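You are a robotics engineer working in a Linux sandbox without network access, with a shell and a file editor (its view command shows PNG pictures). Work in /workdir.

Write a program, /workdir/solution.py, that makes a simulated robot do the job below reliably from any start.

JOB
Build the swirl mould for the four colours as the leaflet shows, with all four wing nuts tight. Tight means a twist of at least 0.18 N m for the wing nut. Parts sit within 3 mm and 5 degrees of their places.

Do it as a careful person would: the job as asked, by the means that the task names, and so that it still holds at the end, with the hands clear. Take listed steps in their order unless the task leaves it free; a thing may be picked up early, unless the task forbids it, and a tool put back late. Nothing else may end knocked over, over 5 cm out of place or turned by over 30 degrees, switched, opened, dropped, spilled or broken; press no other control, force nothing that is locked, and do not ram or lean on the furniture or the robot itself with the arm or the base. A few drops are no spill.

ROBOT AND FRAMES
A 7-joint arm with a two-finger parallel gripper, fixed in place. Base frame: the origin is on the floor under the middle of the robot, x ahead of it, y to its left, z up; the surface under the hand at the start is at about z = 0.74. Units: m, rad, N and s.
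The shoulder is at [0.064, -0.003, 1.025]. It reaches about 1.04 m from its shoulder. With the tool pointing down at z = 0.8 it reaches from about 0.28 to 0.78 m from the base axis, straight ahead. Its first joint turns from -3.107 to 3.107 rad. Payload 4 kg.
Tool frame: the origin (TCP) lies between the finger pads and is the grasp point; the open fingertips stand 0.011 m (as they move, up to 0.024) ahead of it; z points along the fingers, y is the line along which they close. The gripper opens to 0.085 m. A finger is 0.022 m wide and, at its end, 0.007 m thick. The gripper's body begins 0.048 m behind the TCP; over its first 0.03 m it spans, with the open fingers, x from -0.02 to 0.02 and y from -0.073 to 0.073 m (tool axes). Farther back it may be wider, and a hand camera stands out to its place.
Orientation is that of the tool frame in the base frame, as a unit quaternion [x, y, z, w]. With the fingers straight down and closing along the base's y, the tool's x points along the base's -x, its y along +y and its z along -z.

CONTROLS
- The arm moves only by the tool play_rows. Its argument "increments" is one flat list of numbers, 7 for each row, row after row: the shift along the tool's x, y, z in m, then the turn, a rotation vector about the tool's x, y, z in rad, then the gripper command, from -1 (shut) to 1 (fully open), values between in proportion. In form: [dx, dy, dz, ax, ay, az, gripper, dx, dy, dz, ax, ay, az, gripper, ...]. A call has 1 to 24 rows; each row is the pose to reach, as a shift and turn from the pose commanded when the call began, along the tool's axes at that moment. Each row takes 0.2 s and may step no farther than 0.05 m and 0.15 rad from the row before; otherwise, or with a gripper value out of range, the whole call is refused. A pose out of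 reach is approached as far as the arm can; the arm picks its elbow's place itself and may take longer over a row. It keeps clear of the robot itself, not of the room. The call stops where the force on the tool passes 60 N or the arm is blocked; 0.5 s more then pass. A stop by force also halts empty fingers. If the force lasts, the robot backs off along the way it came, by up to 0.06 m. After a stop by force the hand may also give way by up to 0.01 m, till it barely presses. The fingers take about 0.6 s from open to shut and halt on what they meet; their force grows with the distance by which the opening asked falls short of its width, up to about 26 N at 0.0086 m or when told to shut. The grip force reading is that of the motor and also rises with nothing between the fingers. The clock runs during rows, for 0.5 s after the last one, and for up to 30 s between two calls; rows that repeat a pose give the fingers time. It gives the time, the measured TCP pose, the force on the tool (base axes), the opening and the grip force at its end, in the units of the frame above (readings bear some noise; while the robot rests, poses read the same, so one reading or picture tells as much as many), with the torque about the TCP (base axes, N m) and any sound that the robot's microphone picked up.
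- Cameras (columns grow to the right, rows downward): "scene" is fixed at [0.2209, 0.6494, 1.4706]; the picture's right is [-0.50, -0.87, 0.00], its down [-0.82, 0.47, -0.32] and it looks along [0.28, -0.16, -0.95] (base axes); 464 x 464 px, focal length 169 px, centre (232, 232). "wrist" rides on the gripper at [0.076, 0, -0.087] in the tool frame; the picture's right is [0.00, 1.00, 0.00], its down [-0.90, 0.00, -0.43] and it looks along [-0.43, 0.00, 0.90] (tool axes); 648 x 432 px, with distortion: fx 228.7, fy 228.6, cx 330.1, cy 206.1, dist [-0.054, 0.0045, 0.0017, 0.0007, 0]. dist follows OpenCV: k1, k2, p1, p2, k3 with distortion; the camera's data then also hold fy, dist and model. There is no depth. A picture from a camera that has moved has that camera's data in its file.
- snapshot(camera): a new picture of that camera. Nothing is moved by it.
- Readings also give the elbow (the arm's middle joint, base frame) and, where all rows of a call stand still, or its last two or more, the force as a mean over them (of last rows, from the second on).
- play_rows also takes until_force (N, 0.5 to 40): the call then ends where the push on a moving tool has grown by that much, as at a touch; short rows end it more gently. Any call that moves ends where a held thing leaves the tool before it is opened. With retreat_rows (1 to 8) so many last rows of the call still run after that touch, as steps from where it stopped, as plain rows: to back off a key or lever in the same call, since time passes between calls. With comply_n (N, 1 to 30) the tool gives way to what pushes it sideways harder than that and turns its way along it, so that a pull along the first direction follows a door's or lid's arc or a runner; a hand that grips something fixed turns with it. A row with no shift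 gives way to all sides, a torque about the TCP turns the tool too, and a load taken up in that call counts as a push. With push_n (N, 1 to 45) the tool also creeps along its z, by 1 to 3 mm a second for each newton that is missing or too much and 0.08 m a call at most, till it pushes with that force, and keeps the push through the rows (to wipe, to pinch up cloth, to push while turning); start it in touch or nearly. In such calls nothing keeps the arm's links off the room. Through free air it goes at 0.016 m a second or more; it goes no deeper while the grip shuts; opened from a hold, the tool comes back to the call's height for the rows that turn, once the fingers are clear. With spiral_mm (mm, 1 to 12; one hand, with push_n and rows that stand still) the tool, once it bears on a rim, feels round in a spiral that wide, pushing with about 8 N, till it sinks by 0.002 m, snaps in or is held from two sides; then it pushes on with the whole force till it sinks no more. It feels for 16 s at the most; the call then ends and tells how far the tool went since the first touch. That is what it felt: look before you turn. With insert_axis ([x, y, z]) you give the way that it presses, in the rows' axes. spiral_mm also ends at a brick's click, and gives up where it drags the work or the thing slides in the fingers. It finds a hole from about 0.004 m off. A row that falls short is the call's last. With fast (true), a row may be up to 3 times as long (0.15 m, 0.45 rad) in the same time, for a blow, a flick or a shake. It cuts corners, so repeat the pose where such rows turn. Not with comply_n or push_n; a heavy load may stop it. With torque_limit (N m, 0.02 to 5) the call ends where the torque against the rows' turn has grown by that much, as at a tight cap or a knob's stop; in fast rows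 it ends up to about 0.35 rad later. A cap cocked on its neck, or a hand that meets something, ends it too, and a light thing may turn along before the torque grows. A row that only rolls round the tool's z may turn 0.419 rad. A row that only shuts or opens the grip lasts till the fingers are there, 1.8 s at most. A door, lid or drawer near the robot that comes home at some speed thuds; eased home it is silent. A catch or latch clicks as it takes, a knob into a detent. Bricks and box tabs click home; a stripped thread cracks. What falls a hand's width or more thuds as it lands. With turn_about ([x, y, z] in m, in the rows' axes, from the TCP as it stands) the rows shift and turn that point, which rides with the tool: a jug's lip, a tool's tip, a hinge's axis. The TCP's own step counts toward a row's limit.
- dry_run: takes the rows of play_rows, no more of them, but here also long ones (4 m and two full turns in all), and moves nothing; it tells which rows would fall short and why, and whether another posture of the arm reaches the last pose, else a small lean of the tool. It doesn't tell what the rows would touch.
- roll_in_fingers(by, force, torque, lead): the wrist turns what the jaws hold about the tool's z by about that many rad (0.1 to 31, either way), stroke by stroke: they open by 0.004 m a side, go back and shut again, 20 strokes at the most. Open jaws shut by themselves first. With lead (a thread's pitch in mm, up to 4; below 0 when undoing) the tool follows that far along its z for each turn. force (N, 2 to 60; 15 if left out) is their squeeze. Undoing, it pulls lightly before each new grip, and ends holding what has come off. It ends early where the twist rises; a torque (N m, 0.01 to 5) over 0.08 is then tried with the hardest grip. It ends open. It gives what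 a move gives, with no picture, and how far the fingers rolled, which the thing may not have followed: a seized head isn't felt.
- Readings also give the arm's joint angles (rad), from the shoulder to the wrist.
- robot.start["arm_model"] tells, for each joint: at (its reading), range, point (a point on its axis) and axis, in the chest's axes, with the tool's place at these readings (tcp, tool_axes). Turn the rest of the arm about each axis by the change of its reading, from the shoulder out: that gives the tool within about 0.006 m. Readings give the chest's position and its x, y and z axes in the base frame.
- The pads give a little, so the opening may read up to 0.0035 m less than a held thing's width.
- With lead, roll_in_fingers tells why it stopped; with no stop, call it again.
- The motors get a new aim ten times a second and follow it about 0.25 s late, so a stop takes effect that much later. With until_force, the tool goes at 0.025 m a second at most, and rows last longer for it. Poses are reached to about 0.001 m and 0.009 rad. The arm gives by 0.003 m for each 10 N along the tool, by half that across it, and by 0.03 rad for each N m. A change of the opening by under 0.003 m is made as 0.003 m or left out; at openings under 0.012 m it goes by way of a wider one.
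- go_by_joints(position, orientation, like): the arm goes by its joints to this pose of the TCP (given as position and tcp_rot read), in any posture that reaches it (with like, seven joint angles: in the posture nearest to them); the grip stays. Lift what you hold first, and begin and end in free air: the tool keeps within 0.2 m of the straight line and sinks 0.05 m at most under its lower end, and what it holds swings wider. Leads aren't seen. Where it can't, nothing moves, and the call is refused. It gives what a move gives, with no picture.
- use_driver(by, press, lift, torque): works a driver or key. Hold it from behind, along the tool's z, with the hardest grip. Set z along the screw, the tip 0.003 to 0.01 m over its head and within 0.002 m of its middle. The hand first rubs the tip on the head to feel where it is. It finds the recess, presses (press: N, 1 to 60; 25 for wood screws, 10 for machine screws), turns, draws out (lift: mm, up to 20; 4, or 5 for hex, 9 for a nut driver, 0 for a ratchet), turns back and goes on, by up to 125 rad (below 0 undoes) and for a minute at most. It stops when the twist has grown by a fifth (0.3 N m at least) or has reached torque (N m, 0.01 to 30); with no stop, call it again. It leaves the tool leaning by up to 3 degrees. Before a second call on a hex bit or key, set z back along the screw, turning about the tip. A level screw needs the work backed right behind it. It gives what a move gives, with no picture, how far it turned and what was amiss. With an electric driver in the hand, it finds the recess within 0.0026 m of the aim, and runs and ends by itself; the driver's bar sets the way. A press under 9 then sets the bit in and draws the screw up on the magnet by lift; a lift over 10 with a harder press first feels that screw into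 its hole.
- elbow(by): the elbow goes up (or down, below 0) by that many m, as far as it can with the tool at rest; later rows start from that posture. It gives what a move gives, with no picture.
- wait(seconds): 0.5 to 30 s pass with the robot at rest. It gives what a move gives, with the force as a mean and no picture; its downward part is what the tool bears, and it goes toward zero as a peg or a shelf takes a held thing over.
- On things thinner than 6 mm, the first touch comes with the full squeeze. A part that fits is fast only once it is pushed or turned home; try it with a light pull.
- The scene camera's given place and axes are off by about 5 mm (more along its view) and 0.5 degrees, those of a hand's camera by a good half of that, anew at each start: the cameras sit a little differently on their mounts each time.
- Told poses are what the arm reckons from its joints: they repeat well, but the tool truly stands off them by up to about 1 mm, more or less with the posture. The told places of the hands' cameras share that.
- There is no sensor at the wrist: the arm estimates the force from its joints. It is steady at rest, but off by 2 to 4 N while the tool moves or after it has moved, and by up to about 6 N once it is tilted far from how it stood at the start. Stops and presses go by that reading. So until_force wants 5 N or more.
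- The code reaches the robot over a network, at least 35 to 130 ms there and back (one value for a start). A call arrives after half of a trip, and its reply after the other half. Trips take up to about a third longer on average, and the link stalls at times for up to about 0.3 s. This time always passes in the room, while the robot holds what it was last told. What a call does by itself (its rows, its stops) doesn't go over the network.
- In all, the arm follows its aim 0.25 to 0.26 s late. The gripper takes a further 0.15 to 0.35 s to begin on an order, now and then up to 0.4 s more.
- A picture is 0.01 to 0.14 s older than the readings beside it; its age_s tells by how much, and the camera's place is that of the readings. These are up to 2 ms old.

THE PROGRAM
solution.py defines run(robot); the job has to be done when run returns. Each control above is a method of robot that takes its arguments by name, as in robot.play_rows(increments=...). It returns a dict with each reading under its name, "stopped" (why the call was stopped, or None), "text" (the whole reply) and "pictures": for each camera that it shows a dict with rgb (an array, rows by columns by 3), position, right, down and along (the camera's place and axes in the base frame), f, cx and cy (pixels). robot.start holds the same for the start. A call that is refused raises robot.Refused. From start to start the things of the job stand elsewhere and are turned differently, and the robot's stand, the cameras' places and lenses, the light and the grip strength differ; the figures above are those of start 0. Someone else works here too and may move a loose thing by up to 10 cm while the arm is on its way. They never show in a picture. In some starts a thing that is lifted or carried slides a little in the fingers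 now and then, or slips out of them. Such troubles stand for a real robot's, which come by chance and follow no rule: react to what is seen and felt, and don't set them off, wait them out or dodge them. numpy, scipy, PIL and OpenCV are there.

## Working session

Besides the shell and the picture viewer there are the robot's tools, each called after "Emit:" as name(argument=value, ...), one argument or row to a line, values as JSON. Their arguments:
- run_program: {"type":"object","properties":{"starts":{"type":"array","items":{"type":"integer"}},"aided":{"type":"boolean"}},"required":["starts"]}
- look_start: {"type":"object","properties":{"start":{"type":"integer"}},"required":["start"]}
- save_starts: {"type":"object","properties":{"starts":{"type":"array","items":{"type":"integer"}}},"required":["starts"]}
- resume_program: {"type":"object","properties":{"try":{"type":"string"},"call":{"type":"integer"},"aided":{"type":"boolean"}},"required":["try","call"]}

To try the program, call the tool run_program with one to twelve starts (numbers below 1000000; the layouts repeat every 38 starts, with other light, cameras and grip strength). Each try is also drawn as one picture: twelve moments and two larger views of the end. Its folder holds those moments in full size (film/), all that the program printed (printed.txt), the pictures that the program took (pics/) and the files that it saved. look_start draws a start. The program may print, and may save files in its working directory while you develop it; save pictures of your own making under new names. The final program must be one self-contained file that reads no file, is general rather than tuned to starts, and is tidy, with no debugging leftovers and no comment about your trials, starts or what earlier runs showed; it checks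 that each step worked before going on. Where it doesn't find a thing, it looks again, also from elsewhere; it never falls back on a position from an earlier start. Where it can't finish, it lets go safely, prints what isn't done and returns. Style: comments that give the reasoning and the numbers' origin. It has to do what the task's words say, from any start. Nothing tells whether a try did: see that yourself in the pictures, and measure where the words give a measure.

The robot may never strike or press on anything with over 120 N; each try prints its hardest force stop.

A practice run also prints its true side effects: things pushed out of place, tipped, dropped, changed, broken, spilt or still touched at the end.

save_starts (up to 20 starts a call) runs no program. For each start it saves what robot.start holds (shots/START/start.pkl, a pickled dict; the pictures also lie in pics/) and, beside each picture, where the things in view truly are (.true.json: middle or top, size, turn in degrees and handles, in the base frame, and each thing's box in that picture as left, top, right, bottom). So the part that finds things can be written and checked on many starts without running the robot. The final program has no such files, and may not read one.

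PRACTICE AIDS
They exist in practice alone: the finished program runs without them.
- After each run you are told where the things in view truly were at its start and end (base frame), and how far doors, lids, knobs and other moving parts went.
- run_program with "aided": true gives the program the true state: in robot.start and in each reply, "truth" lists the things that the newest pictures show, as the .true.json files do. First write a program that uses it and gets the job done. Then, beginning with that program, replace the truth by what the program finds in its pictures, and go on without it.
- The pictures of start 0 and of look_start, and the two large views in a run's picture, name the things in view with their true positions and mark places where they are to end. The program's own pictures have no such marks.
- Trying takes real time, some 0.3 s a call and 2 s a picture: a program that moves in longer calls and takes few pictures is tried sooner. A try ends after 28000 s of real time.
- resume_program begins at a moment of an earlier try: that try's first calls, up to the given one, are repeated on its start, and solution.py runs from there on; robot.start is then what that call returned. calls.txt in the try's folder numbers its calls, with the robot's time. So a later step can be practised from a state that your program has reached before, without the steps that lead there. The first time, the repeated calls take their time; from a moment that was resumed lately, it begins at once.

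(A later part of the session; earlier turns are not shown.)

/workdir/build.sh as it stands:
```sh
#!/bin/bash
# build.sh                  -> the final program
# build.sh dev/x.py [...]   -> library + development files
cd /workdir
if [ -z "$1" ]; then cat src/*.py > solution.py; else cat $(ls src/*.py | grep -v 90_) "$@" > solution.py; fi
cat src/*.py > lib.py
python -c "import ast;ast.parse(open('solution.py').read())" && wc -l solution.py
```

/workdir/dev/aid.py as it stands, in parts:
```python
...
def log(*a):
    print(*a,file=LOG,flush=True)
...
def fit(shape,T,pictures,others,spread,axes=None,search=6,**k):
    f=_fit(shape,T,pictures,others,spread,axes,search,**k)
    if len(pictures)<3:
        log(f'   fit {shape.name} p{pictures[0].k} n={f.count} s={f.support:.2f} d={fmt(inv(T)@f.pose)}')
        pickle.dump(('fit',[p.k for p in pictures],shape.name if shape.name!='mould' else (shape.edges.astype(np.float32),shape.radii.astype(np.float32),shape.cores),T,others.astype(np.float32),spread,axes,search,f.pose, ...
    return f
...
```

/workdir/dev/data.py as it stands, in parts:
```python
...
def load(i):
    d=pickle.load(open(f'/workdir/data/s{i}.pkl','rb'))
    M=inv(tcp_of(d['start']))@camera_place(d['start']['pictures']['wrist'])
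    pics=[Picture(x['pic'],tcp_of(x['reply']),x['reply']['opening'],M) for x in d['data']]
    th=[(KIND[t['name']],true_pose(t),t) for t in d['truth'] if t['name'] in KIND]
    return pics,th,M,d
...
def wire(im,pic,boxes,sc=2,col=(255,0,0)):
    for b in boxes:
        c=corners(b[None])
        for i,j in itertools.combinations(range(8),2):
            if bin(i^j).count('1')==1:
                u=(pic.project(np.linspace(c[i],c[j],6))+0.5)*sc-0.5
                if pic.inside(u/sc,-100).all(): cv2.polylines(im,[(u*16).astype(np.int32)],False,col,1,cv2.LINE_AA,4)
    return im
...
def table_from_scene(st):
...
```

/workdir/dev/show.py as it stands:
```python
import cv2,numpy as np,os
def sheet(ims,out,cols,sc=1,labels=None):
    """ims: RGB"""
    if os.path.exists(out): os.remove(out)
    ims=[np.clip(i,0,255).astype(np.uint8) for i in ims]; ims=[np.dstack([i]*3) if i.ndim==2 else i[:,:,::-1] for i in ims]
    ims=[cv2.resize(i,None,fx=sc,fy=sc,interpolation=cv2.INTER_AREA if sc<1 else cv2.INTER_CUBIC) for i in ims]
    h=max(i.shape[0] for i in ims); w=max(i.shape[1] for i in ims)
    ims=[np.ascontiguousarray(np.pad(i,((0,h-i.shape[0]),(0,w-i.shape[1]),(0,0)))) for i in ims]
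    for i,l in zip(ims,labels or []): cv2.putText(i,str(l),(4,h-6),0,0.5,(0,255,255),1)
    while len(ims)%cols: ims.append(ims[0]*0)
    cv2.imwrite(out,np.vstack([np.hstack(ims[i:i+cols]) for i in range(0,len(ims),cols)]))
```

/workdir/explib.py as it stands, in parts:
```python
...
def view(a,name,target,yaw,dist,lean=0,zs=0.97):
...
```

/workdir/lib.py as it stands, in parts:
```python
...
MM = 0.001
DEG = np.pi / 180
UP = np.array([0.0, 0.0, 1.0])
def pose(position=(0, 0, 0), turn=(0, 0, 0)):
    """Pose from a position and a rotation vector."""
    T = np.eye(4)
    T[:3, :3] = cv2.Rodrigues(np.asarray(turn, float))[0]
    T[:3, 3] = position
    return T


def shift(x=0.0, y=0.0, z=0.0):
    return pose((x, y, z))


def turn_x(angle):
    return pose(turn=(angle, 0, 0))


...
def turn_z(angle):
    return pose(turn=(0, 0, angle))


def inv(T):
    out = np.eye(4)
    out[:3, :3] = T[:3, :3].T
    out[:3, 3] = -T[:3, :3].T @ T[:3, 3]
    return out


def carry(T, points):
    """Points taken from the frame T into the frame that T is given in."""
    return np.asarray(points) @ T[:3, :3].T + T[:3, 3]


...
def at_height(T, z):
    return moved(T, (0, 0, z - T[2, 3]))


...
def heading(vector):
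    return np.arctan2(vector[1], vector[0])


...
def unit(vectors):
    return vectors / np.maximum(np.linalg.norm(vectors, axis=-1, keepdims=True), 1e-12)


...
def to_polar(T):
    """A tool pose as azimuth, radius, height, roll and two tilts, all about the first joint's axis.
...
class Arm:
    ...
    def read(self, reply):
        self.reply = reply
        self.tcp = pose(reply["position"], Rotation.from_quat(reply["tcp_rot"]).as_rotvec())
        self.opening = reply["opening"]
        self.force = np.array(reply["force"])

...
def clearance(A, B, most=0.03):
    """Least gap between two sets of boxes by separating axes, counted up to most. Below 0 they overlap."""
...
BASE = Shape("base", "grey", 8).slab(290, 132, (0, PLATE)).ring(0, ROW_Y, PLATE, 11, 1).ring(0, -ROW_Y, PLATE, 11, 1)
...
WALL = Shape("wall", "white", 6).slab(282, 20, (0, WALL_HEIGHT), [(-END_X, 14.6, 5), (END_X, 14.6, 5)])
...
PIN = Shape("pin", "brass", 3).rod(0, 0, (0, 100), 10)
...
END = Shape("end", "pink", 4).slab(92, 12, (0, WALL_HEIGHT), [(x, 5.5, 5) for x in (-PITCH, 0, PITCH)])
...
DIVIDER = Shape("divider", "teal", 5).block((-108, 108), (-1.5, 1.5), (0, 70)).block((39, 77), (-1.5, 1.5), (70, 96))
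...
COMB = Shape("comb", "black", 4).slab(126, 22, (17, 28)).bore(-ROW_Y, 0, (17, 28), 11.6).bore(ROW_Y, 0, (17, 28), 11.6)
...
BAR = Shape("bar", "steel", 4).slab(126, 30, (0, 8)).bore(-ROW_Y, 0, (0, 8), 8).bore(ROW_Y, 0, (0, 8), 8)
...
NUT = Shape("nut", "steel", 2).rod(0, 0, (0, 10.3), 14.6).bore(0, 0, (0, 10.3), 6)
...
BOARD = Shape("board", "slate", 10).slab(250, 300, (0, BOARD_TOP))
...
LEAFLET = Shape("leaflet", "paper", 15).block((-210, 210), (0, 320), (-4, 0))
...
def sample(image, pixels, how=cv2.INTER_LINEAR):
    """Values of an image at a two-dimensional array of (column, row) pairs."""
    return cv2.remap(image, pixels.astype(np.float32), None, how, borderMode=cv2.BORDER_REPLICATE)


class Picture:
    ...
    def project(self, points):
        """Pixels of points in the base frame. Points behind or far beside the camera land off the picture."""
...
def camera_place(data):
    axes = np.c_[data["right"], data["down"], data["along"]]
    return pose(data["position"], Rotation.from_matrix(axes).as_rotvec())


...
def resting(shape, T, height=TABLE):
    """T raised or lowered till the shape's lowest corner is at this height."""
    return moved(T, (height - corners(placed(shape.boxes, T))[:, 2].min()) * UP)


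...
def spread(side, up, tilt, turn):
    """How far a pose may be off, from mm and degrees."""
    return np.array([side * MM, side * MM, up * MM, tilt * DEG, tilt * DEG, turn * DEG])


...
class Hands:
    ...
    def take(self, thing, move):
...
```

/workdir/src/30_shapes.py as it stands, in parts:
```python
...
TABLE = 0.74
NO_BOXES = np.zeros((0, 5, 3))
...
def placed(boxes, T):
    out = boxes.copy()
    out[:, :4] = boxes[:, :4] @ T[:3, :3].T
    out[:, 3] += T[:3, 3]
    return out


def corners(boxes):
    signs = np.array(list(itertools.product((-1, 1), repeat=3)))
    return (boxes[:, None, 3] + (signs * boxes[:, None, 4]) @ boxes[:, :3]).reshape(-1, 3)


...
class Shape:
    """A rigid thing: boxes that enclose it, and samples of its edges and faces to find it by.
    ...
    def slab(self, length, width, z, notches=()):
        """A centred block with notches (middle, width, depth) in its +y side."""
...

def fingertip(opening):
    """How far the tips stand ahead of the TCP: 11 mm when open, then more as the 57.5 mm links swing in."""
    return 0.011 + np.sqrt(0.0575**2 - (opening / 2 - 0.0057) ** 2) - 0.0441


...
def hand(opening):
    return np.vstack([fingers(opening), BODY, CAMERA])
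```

View /workdir/v/a.png

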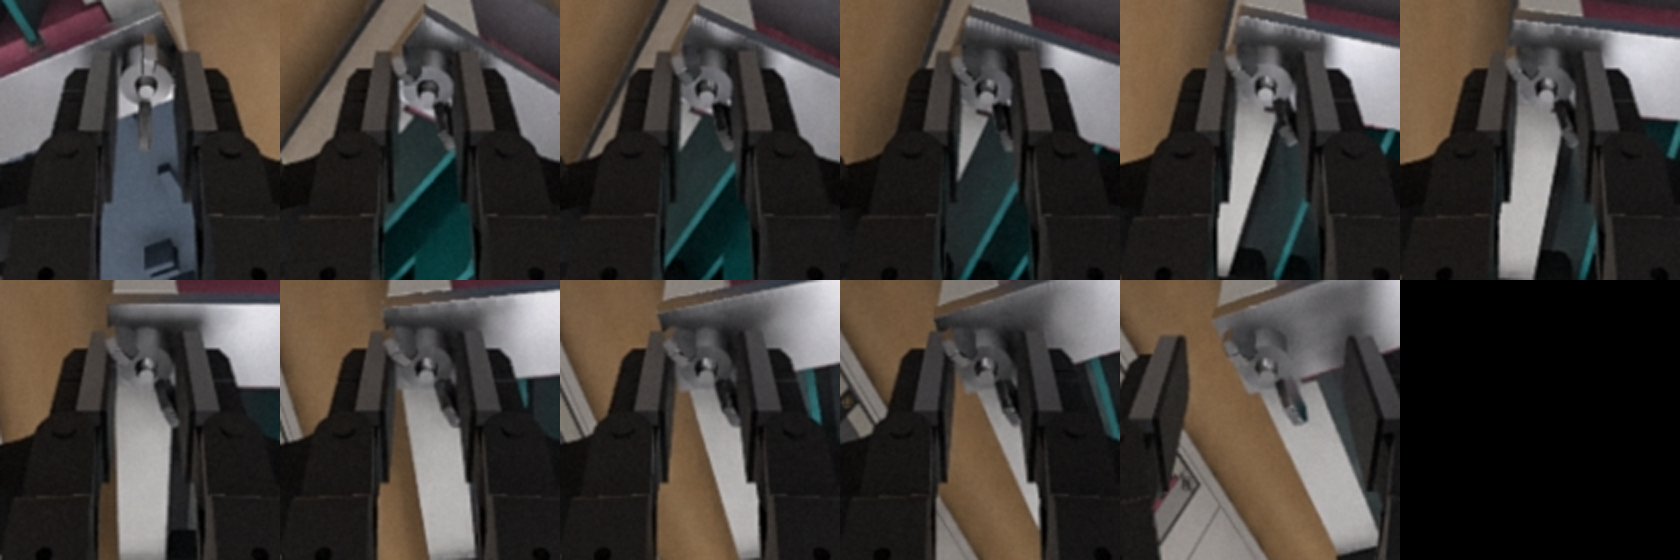

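```bash
cd /workdir
cd dev; ls ../data; python - <<'E'
from data import *
pics,th,M,d=load(5)
for p in pics: print(np.round(to_polar(p.tool),2), np.round(p.eye,2))
sheet([p.rgb for p in pics],'/workdir/v/a.png',4,0.62)
E
```

```text
s0.pkl
s1.pkl
s10.pkl
s11.pkl
s12.pkl
s13.pkl
s14.pkl
s17.pkl
s18.pkl
s19.pkl
s2.pkl
s22.pkl
s28.pkl
s3.pkl
s31.pkl
s33.pkl
s34.pkl
s35.pkl
s4.pkl
s5.pkl
s6.pkl
s7.pkl
s8.pkl
s9.pkl
[-1.19  0.55  1.08  1.57  0.   -0.  ] [ 0.34 -0.48  1.17]
[-0.89  0.55  1.08  1.57 -0.    0.  ] [ 0.47 -0.38  1.17]
[-0.59  0.55  1.08  1.57 -0.01  0.  ] [ 0.56 -0.24  1.17]
[-0.3   0.55  1.08  1.57 -0.    0.  ] [ 0.61 -0.09  1.17]
[-0.    0.55  1.08  1.57 -0.   -0.  ] [0.61 0.08 1.17]
[ 0.3   0.55  1.08  1.57 -0.   -0.  ] [0.56 0.23 1.16]
[ 0.59  0.55  1.08  1.57 -0.    0.  ] [0.47 0.37 1.17]
[ 0.89  0.55  1.08  1.57 -0.    0.  ] [0.35 0.48 1.16]
[ 1.19  0.55  1.08  1.57 -0.    0.  ] [0.19 0.54 1.16]
[0.02 0.62 0.97 1.75 0.01 0.  ] [0.67 0.09 1.06]
[ 0.02  0.62  0.97 -0.    0.   -0.  ] [0.76 0.01 1.06]
[ 0.02  0.62  0.97 -1.74  0.   -0.  ] [ 0.67 -0.06  1.06]
```

View /workdir/v/a.png

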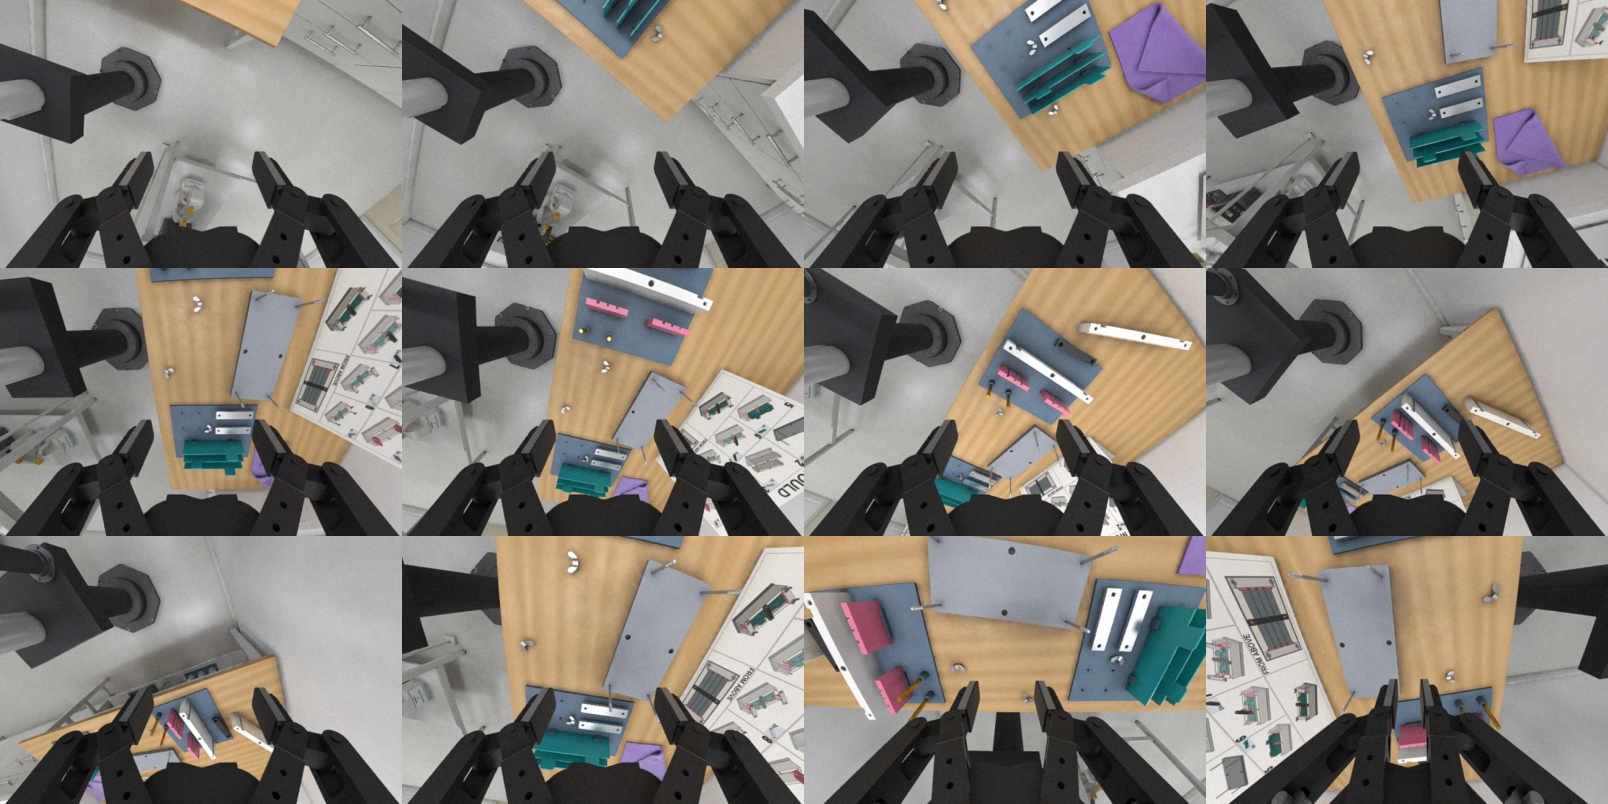

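```bash
cd /workdir && python - <<'E'
import re
s=open('src/30_shapes.py').read()
s=s.replace('''def fingertip(opening):''','''TABLE_TOP = Shape("table", "wood", 40).slab(800, 1330, (-30, 0))


def fingertip(opening):''',1)
open('src/30_shapes.py','w').write(s)
E
cat > src/45_find.py <<'E'
# ---------------------------------------------------------------------------
# Finding: colour tells roughly where a thing is, then its edges tell exactly.
# ---------------------------------------------------------------------------

# Colours count against the table's wood, which takes out the light and the camera's cast.
# Each is log(R/G) and log(G/B), how far the two may be off, and the range of log(G).
TINTS = {
    "wood": (0.0, 0.0, 0.16, -1.0, 0.4),
    "slate": (-0.33, -0.48, 0.09, -0.9, -0.08),
    "paper": (-0.17, -0.28, 0.11, -0.05, 1.0),
    "grey": (-0.22, -0.37, 0.09, -0.15, 0.3),
    "white": (-0.19, -0.32, 0.11, 0.15, 1.0),
    "steel": (-0.19, -0.32, 0.11, -0.35, 1.0),
    "black": (-0.19, -0.32, 0.13, -1.6, -0.45),
    "pink": (0.42, -0.55, 0.3, -1.6, 0.4),
    "teal": (-1.4, -0.36, 0.75, -1.6, 0.5),
    "brass": (0.12, 0.85, 0.55, -1.2, 0.8),
}
COLOURED = ("pink", "teal", "brass")  # these show on shaded sides as well; the others on lit tops only
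LAYER = 6 * MM


def colours(picture):
    light = np.log(cv2.GaussianBlur(picture.rgb, (0, 0), 0.6) + 4)
    return np.dstack([light[..., 0] - light[..., 1], light[..., 1] - light[..., 2], light[..., 1]])


def wood_colour(pictures):
    """The wood is by far the largest warm-coloured thing in view."""
    pixels = np.vstack([colours(picture)[::3, ::3].reshape(-1, 3) for picture in pictures])
    return np.median(pixels[np.all((pixels[:, :2] > (0.08, 0.15)) & (pixels[:, :2] < (0.6, 0.75)), axis=1)], axis=0)


def likeness(colour, tint):
    red, yellow, width, darkest, brightest = TINTS[tint]
    off = np.hypot(colour[..., 0] - red, colour[..., 1] - yellow) / width
    lit = np.minimum(colour[..., 2] - darkest, brightest - colour[..., 2]) / 0.15 + 0.5
    return (np.clip(lit, 0, 1) / (1 + off**6)).astype(np.float32)


def probes(shape, T):
    """Points that show the shape's colour from above, and points just beside them that show something else."""
    points, normals = shape.faces.transpose(1, 0, 2)
    inner = carry(T, points[normals @ T[2, :3] > (-0.5 if shape.tint in COLOURED else 0.5)])
    points, tangents, one, other = shape.edges[shape.radii == 0].transpose(1, 0, 2)
    out = (one + other) @ T[:3, :3].T * (1, 1, 0)
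    outer = (carry(T, points) + max(4, shape.step * 0.7) * MM * unit(out))[np.linalg.norm(out, axis=1) > 0.3]
    boxes = placed(shape.boxes, T)
    apart = (np.abs(np.einsum("nbk,bik->nbi", outer[:, None] - boxes[:, 3], boxes[:, :3])) - boxes[:, 4]).max(2).min(1)
    outer = outer[(apart > 2 * MM) & (outer[:, 2] > inner[:, 2].min() - 3 * MM)]
    random = np.random.default_rng(0)
    return [random.permutation(points)[:90] for points in (inner, outer)]


class Survey:
    """Pictures of one area from several sides, less what known things cover in them."""

    def __init__(self, pictures, wood, area, half, cell):
        self.pictures, self.area, self.half, self.cell = pictures, area, np.array(half), cell
        self.colours = [colours(picture) - wood for picture in pictures]
        self.open = [np.pad(np.ones(np.subtract(picture.rgb.shape[:2], 4), np.float32), 2) for picture in pictures]
        for picture, mask in zip(pictures, self.open):
            self.blank(picture, mask, picture.hand[:-3])
        self.grid = np.stack(np.meshgrid(*(np.arange(-h, h, cell) for h in half), [0], indexing="ij"), -1)[:, :, 0]

    @staticmethod
    def blank(picture, mask, boxes):
        for ends in corners(boxes).reshape(-1, 8, 3):
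            outline = cv2.convexHull(np.rint(picture.project((ends[:, None] + ends) / 2)).astype(np.int32).reshape(-1, 2))
            cv2.fillConvexPoly(mask, outline, 0)
            cv2.polylines(mask, [outline], True, 0, 3)

    def cover(self, boxes):
        for picture, mask in zip(self.pictures, self.open):
            self.blank(picture, mask, boxes)

    def shown(self, tint):
        """A function that tells, for a 2-D array of points, in what share of the pictures they have this colour."""
        images = [np.dstack([likeness(colour, tint) * mask, mask]) for colour, mask in zip(self.colours, self.open)]

        def share(points):
            total = sum(sample(image, picture.project(points)) for picture, image in zip(self.pictures, images))
            return total[..., 0] / np.maximum(total[..., 1], min(2, len(images)))
        return share

    def score(self, shape, T):
        share = self.shown(shape.tint)
        inner, outer = (share(points[None]).mean() for points in probes(shape, T))
        return inner - outer

    def search(self, shape, lying, count):
        """The best places for a shape that lies so, over all shifts and turns on the table: (score, pose) pairs."""
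        inner, outer = probes(shape, lying)
        points = np.vstack([inner, outer])
        weights = np.r_[np.full(len(inner), 1 / len(inner)), np.full(len(outer), -1 / len(outer))].astype(np.float32)
        anchor = np.argmin(np.linalg.norm(inner - inner.mean(0), axis=1))
        centre = points[anchor] * (1, 1, 0)
        size = np.linalg.norm((points - centre)[:, :2], axis=1).max()
        levels, layer = np.unique(np.rint(points[:, 2] / LAYER), return_inverse=True)
        share, rim = self.shown(shape.tint), int(size / self.cell) + 2
        floor = carry(self.area, self.grid) * (1, 1, 0)
        volume = np.pad([share(floor + level * LAYER * UP) for level in levels], ((0, 0), (rim, rim), (rim, rim)))
        stride = max(1, round(shape.step * 0.6 * MM / self.cell))
        cells = np.argwhere(cv2.blur(volume[layer[anchor]], (3, 3))[::stride, ::stride] > 0.2) * stride
        yaws = np.linspace(0, 2 * np.pi, max(24, int(5 * size / stride / self.cell)), endpoint=False)
        scores = np.zeros((len(cells), len(yaws)))
        for i, yaw in enumerate(yaws):
            steps = np.rint(carry(turn_z(yaw), points - centre)[:, :2] / self.cell).astype(int)
            offsets = (layer * volume.shape[1] + steps[:, 0]) * volume.shape[2] + steps[:, 1]
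            scores[:, i] = volume.take((cells @ (volume.shape[2], 1))[:, None] + offsets) @ weights
        found = []
        while len(found) < count and scores.max(initial=0) > 0.05:
            best, i = np.unravel_index(scores.argmax(), scores.shape)
            spot = at_height(self.area, 0) @ shift(*((cells[best] - rim) * self.cell - self.half))
            found.append((scores[best, i], spot @ turn_z(yaws[i]) @ pose(-centre) @ lying))
            scores[np.linalg.norm(cells - cells[best], axis=1) * self.cell < max(0.02, size / 4)] = 0
        return found
E
./build.sh dev/aid.py dev/main1.py; cd dev; cat > t_tab.py <<'E'
from data import *
import time
ims=[]
for i in range(38):
    st=pickle.load(open(f'/workdir/shots/{i}/start.pkl','rb')); sc=st['pictures']['scene']
    p=Picture(sc,np.eye(4),0.085,camera_place(sc)); p.hand=NO_BOXES
    t0=time.time()
    s=Survey([p],wood_colour([p]),shift(0.4,0.3,TABLE),(1.2,1.2),0.01)
    r=s.search(TABLE_TOP,shift(z=TABLE),2); T=r[0][1]
    f=fit(TABLE_TOP,T,[p],NO_BOXES,spread(15,1,0.1,1.5))
    T0,_=table_from_scene(st)
    print(i,[round(x[0],2) for x in r],np.round((inv(T0)@T)[:2,3]*1000),round(heading(T[:3,0])/DEG%180,1),'|',np.round((inv(T0)@f.pose)[:2,3]*1000),round(heading(f.pose[:3,0])/DEG%180,1),round(f.support,2),f'{time.time()-t0:.1f}s')
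    if i%4==1 or i==15: ims.append(wire(p.rgb.astype(np.uint8).copy(),p,placed(TABLE_TOP.boxes,f.pose),1)[60:,60:400])
sheet(ims,'/workdir/v/a.png',6,0.8)
E
python t_tab.py
```

```text
1404 solution.py
0 [np.float64(0.58), np.float64(0.48)] [6. 4.] 46.3 | [7. 5.] 45.3 0.79 0.2s
1 [np.float64(0.57), np.float64(0.49)] [-4.  4.] 46.3 | [1. 7.] 45.1 0.78 0.1s
2 [np.float64(0.64), np.float64(0.52)] [ 19. -20.] 44.6 | [ 2. -6.] 44.8 0.57 0.1s
3 [np.float64(0.39), np.float64(0.38)] [ -57. -282.] 106.9 | [ -55. -295.] 106.6 0.14 0.2s
4 [np.float64(0.63), np.float64(0.39)] [-4.  1.] 44.6 | [7. 8.] 45.0 0.74 0.2s
5 [np.float64(0.5), np.float64(0.49)] [ 0. 24.] 1.8 | [-0. 35.] 179.9 0.62 0.1s
6 [np.float64(0.57), np.float64(0.38)] [10.  7.] 46.3 | [22. -8.] 45.4 0.54 0.1s
7 [np.float64(0.62), np.float64(0.46)] [   3. -156.] 46.3 | [   4. -146.] 44.9 0.76 0.2s
8 [np.float64(0.63), np.float64(0.43)] [-11.   0.] 46.3 | [2. 6.] 45.0 0.77 0.2s
9 [np.float64(0.63), np.float64(0.4)] [-1.  9.] 44.6 | [-2.  7.] 44.4 0.82 0.1s
10 [np.float64(0.59), np.float64(0.37)] [-32.   1.] 44.6 | [-32.   8.] 44.5 0.73 0.1s
11 [np.float64(0.61), np.float64(0.38)] [31. -2.] 44.6 | [45.  1.] 44.4 0.39 0.1s
12 [np.float64(0.57), np.float64(0.39)] [-4. -2.] 44.6 | [7. 6.] 44.7 0.71 0.2s
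13 [np.float64(0.65), np.float64(0.42)] [10. 10.] 0.0 | [6. 5.] 179.8 0.69 0.2s
14 [np.float64(0.43), np.float64(0.37)] [ -4. -25.] 46.3 | [ -1. -10.] 45.3 0.63 0.2s
15 [np.float64(0.53), np.float64(0.38)] [17. -9.] 44.6 | [ 14. -10.] 45.4 0.55 0.2s
16 [np.float64(0.63), np.float64(0.39)] [-22.  14.] 46.3 | [-1.  6.] 45.7 0.8 0.2s
17 [np.float64(0.49), np.float64(0.36)] [-22.  11.] 46.3 | [-17.   4.] 45.0 0.48 0.1s
18 [np.float64(0.62), np.float64(0.39)] [-18.  21.] 46.3 | [-4.  6.] 45.4 0.74 0.1s
19 [np.float64(0.41), np.float64(0.37)] [ -4. -67.] 46.3 | [  6. -66.] 45.4 0.42 0.1s
20 [np.float64(0.4), np.float64(0.37)] [ -54. -112.] 44.6 | [ -44. -141.] 45.4 0.47 0.1s
21 [np.float64(0.53), np.float64(0.41)] [-25.  18.] 46.3 | [-8.  7.] 45.1 0.62 0.1s
22 [np.float64(0.61), np.float64(0.46)] [-18.  16.] 44.6 | [-1. 10.] 43.8 0.43 0.1s
23 [np.float64(0.47), np.float64(0.4)] [47.  1.] 44.6 | [58.  6.] 44.8 0.72 0.1s
24 [np.float64(0.68), np.float64(0.44)] [20. 15.] 0.0 | [13.  4.] 0.0 0.7 0.2s
25 [np.float64(0.59), np.float64(0.38)] [-11.  12.] 44.6 | [-10.   7.] 44.9 0.74 0.1s
26 [np.float64(0.62), np.float64(0.4)] [-1. 21.] 46.3 | [6. 8.] 44.8 0.79 0.2s
27 [np.float64(0.57), np.float64(0.38)] [-4. 12.] 44.6 | [1. 4.] 44.5 0.71 0.1s
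28 [np.float64(0.61), np.float64(0.39)] [14. -8.] 42.8 | [11.  2.] 44.6 0.7 0.1s
29 [np.float64(0.53), np.float64(0.37)] [-22.   7.] 46.3 | [-3. -3.] 45.0 0.55 0.1s
30 [np.float64(0.56), np.float64(0.46)] [-22.  14.] 46.3 | [-9. 23.] 45.8 0.77 0.1s
31 [np.float64(0.61), np.float64(0.38)] [-15.   1.] 44.6 | [-2.  2.] 44.8 0.77 0.2s
32 [np.float64(0.6), np.float64(0.38)] [-22.  26.] 44.6 | [-16.  33.] 45.0 0.77 0.2s
33 [np.float64(0.62), np.float64(0.41)] [-8.  7.] 46.3 | [-1.  3.] 45.9 0.77 0.1s
34 [np.float64(0.45), np.float64(0.39)] [-18. -35.] 46.3 | [  2. -12.] 44.7 0.57 0.1s
35 [np.float64(0.53), np.float64(0.41)] [-11.   7.] 46.3 | [3. 4.] 45.2 0.55 0.1s
36 [np.float64(0.59), np.float64(0.4)] [4. 9.] 44.6 | [3. 8.] 44.7 0.71 0.1s
37 [np.float64(0.6), np.float64(0.41)] [-15.   5.] 0.0 | [-0.  5.] 0.3 0.71 0.2s
```

View /workdir/v/a.png

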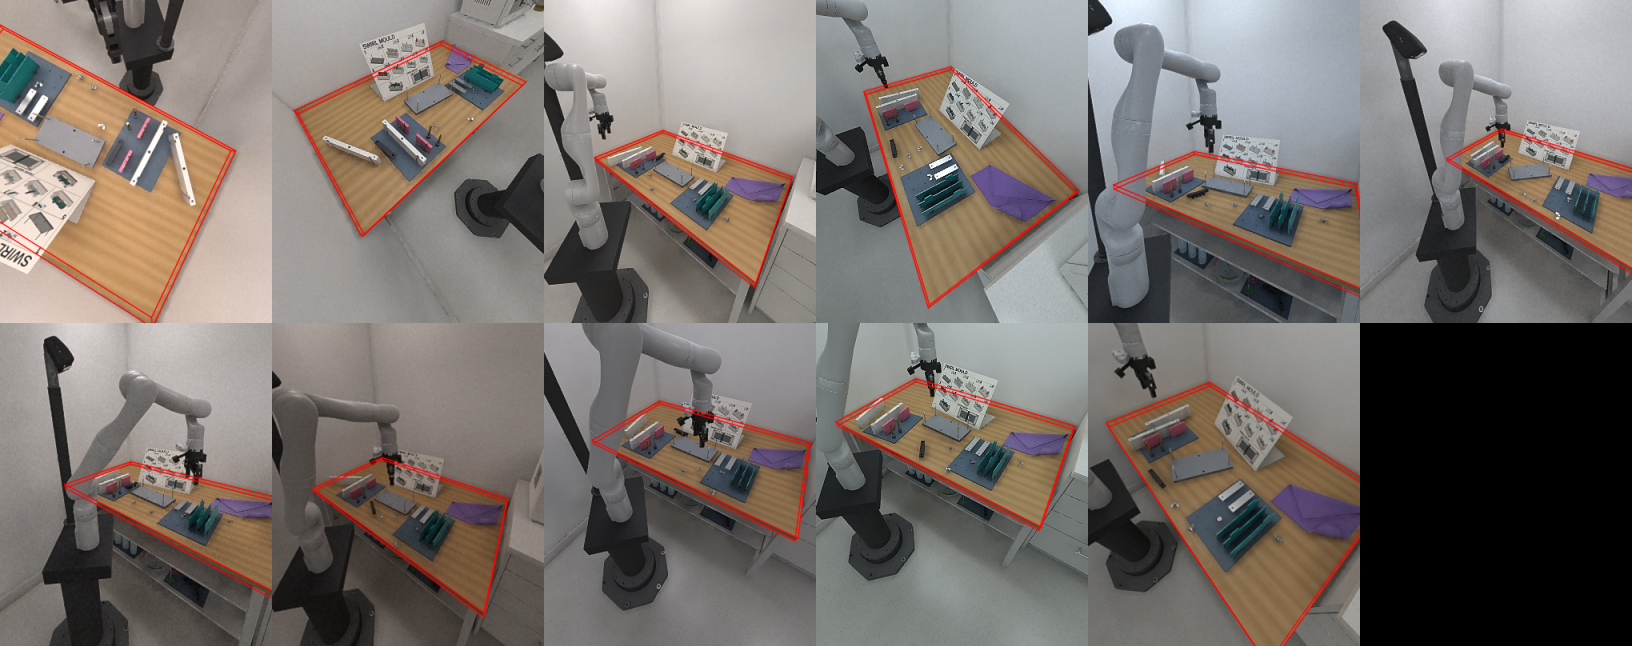

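```bash
cd /workdir/dev; cat > t_find.py <<'E'
from data import *
import time
SETS=[0,1,2,3,4,5,6,7,8,9,10,11,12,13,14,17,18,19,22,28,31,33,34,35]
RESTING={LEAFLET:[shift(z=3*MM)@turn_x(55*DEG)],BASE:[np.eye(4)],WALL:[np.eye(4),turn_x(np.pi/2)],DIVIDER:[np.eye(4)],END:[np.eye(4)],PIN:[np.eye(4)],COMB:[np.eye(4),turn_x(np.pi/2)],BAR:[np.eye(4)],BOARD:[np.eye(4)],NUT:[np.eye(4),turn_x(np.pi/2)]}
N={LEAFLET:1,BASE:1,WALL:2,DIVIDER:3,END:2,PIN:2,COMB:1,BAR:2,BOARD:2,NUT:4}
def one(i):
    pics,th,M,d=load(i); pics=pics[:9]; out=[]; t0=time.time()
    wood=wood_colour(pics)
    s=Survey(pics,wood,shift(0.4,0.2,TABLE),(1.2,1.2),0.01)
    r=s.search(TABLE_TOP,shift(z=TABLE),1); f=fit(TABLE_TOP,r[0][1],pics,NO_BOXES,spread(15,1,0.1,1.5)); T=f.pose
    out.append(f'tab {r[0][0]:.2f}/{f.support:.2f}')
    s=Survey(pics,wood,T,(0.4,0.665),0.003)
    for shape in N:
        lev={BAR:16,BASE:0,LEAFLET:0,BOARD:0,PIN:8,END:8,DIVIDER:8}.get(shape,4)*MM
        c=sorted([x for L in RESTING[shape] for x in s.search(shape,resting(shape,L,TABLE+lev) if shape is not LEAFLET else shift(z=TABLE)@L,N[shape]+3)],key=lambda x:-x[0])
        got=[]
        mid=lambda T:corners(placed(shape.boxes,T)).mean(0)
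        for sc,P in c:
            if all(clearance(placed(shape.boxes,P),placed(shape.boxes,Q))>0 for _,Q in got): got.append((sc,P))
        tr=[corners(placed(x[0].boxes[:len(shape.boxes)],x[1])).mean(0) for x in th if x[0] is shape or (shape is BOARD and 'board' in x[0].name)]
        o=shape.name[:3]
        for k,(sc,P) in enumerate(got[:N[shape]+1]):
            e=min([np.linalg.norm((mid(P)-t)[:2]) for t in tr] or [9])
            o+=(' |' if k==N[shape] else ' ')+f'{sc*100:.0f}'+('' if k==N[shape] and e>0.02 else f'({e*1000:.0f})' if e>0.005 else '')
        for sc,P in got[:N[shape]]:
            if shape is not BOARD: s.cover(placed(shape.boxes,P))
        out.append(o)
    return f'{i} '+'  '.join(out)+f' {time.time()-t0:.0f}s'
if __name__=='__main__':
    from multiprocessing import Pool
    with Pool(2) as p:
        for o in p.imap(one,[int(a) for a in sys.argv[1:]] or SETS): print(o,flush=True)
E
OMP_NUM_THREADS=1 python t_find.py
```

```text
0 tab 0.58/0.41  lea 57(98) |43  bas 84  wal 90 69 |44  div 52(6)  end 43 42(13)  pin 43 38 |18  com 78  bar 87 79  boa 66(5) 55  nut 84 63(438) 61(764) 60 |58(7) 12s
1 tab 0.56/0.59  lea 50(9000) |47  bas 88  wal 95 88 |46  div 48  end 42(6) 38  pin 41 35 |28  com 68  bar 88 86  boa 62(9000) 61(9000)  nut 79(609) 75 74(588) 74(594) |72 10s
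2 tab 0.55/0.07  lea 57(95) |48  bas 86  wal 91 86 |37  div 52(7)  end 48 41  pin 46 37 |17(18)  com 65 |46  bar 87 84 |76  boa 65 59  nut 74 65(559) 63 61(558) |59 10s
3 tab 0.56/0.15  lea 56(87) |42  bas 85  wal 94 90(5) |38  div 51  end 46(13) 46  pin 41 38 |18  com 80 |36  bar 81(5) 79(5) |70  boa 66 56  nut 85 74(6) 69(90) 65 |62 12s
4 tab 0.57/0.61  lea 52(179) |51  bas 86(6)  wal 94 91 |34  div 48  end 43(7) 39(15)  pin 42 37 |25  com 67  bar 85 85  boa 67 55(6)  nut 87(779) 81(778) 79(781) 72 |70 11s
5 tab 0.53/0.64  lea 49(182) |48  bas 88  wal 93 89(11) |31  div 44 37(20)  end 42(6) 37(21)  pin 40 38(6) |26  com 65(5)  bar 82 73 |58  boa 69 56  nut 88(559) 85(550) 82 79 |69 10s
6 tab 0.56/0.42  lea 53(133) |43  bas 86(8)  wal 90 47(24) |41  div 44(37)  end 44(14) 38  pin 41(6) 37 |25  com 83  bar 90 85 |68  boa 73 56(6)  nut 80 66 65 64(130) |62 11s
7 tab 0.55/0.65  lea 52(9000) |44  bas 86  wal 94(7) 69(5) |44  div 45(37)  end 45(23) 41(26)  pin 43 42 |22  com 66(8)  bar 89(6) 80(6) |70  boa 66 57(603)  nut 73 69(337) 68(104) 65(34) |65(8) 10s
8 tab 0.58/0.35  lea 43(66) |40  bas 77  wal 80 68 |62  div 51  end 43 43  pin 43(9) 39 |30  com 59(6)  bar 70 63 |57  boa 65 47  nut 82(756) 78(755) 74(757) 74(767) |68(7) 9s
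9 tab 0.62/0.61  lea 51(85)  bas 86  wal 96 93 |39  div 45 34(38)  end 39 36(6)  pin 40 27 |20  com 63  bar 84 84  boa 67 64  nut 91(566) 86(556) 85 84(569) |80 10s
10 tab 0.62/0.66  lea 52(137) |47  bas 88(6)  wal 85 85 |41  div 45  end 42(18) 41  pin 36 34 |18  com 87(7)  bar 80 78 |63  boa 66(5) 59  nut 90(617) 85(630) 83 81(643) |81 10s
11 tab 0.58/0.21  lea 52(9000) |52  bas 84  wal 95 90  div 46  end 42(16) 40  pin 43 38 |18  com 62 |35  bar 78 70 |61  boa 69 49(13)  nut 73(755) 72(739) 71(770) 67(791) |65 10s
12 tab 0.61/0.53  lea 48(123) |48  bas 94  wal 88(7) 70(5) |36  div 46(6)  end 35 31(5)  pin 45 40 |21  com 56  bar 65(429) 65 |64  boa 60(10) 59  nut 70(273) 67(254) 64(244) 56 |55 9s
13 tab 0.64/0.46  lea 57(58) |51  bas 92  wal 93 84 |37  div 52  end 36 32(5)  pin 54 47 |14  com 67(6)  bar 82 78 |67  boa 64(6) 62(6)  nut 83 72 68 64(215) |64 9s
14 tab 0.53/0.28  lea 50(185) |45  bas 89(7)  wal 90 72 |39  div 48(6)  end 44 43  pin 44 39 |26  com 67(6)  bar 85 80 |66  boa 65(13) 56  nut 74 73(595) 72(717) 72(681) |71 11s
17 tab 0.64/0.58  lea 46(99)  bas 89(7)  wal 96 96 |43  div 55(6)  end 37 32  pin 41 35 |17  com 56  bar 92 86 |70  boa 58(8) 58  nut 84 76 74(168) 62(808) |59 10s
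18 tab 0.64/0.65  lea 50(9000) |45  bas 89  wal 93(8) 93(6) |33  div 45  end 46 43(7)  pin 44 41(5) |18(18)  com 63(6)  bar 84 83(5) |68  boa 63(9) 59  nut 84(5) 82(552) 78 74(563) |73 11s
19 tab 0.59/0.27  lea 45(9000) |45  bas 85  wal 85 75(11) |35  div 54(7)  end 43 36(6)  pin 42 32 |17(20)  com 73(6)  bar 76 73 |69  boa 71(9000) 51(9000)  nut 72(196) 71(138) 69(149) 60(723) |58 11s
22 tab 0.59/0.49  lea 57(85)  bas 90  wal 94 92 |49  div 50 36  end 40 38  pin 44(5) 38 |19  com 71 |38  bar 88 86 |67  boa 61 60(616)  nut 62(667) 62(664) 62(698) 62(756) |61 11s
28 tab 0.63/0.46  lea 51(9000) |45  bas 89(5)  wal 92 89 |39  div 52(8)  end 42 37  pin 46 36 |18  com 69  bar 75 73 |65  boa 66 59(622)  nut 92(738) 84(761) 79(778) 78 |78 10s
31 tab 0.58/0.29  lea 47(140)  bas 94  wal 92 92 |40  div 51(6)  end 42 41(18)  pin 42 38 |27  com 73  bar 93 93  boa 68 56(622)  nut 70 67(801) 65(188) 63(54) |58 9s
33 tab 0.63/0.27  lea 49(58)  bas 88(7)  wal 95 85 |43  div 53(5)  end 43(5) 40(6)  pin 49(6) 41(7) |13  com 75(6)  bar 94(6) 86 |79  boa 75(6) 61(623)  nut 76 74(826) 73(841) 72(862) |67 11s
34 tab 0.57/0.58  lea 53(134) |46  bas 95  wal 93 82 |37  div 45(35)  end 47 45  pin 42 35 |23(19)  com 61  bar 87 83 |63  boa 75 58  nut 75(171) 74(165) 72(54) 64 |62 10s
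35 tab 0.56/0.30  lea 56(91)  bas 90  wal 91(6) 69(5) |52  div 45(12)  end 41(6) 40(6)  pin 37 19(8) |15(18)  com 59 |45  bar 81(7) 80(7) |63  boa 72(8) 55(597)  nut 81 72(388) 71(259) 65 |64 10s
```

```bash
cd /workdir/dev; cat > tmp.py <<'E'
from data import *
ims=[]
for i in (4,8,14):
    pics,th,M,d=load(i); pics=pics[:9]
    wood=wood_colour(pics)
    s=Survey(pics,wood,shift(0.4,0.2,TABLE),(1.2,1.2),0.01)
    r=s.search(TABLE_TOP,shift(z=TABLE),1); f=fit(TABLE_TOP,r[0][1],pics,NO_BOXES,spread(15,1,0.1,1.5)); T=f.pose
    s=Survey(pics,wood,T,(0.4,0.665),0.003)
    L=s.search(LEAFLET,shift(z=TABLE+3*MM)@turn_x(55*DEG),1)[0][1]
    k=7
    im=pics[k].rgb*(0.6+0.4*s.open[k][...,None]); im=im.astype(np.uint8).copy()
    wire(im,pics[k],placed(LEAFLET.boxes,L),1); wire(im,pics[k],placed(TABLE_TOP.boxes,T),1,(0,0,255))
    for x in th:
        if x[0] is LEAFLET: wire(im,pics[k],placed(LEAFLET.boxes,x[1]),1,(0,255,0))
    ims+=[im,np.dstack([likeness(s.colours[k],t) for t in ('paper','wood','slate')])*255]
sheet(ims[::2]+ims[1::2],'/workdir/v/a.png',3,0.8)
E
python tmp.py
```

```text
(no output)
```

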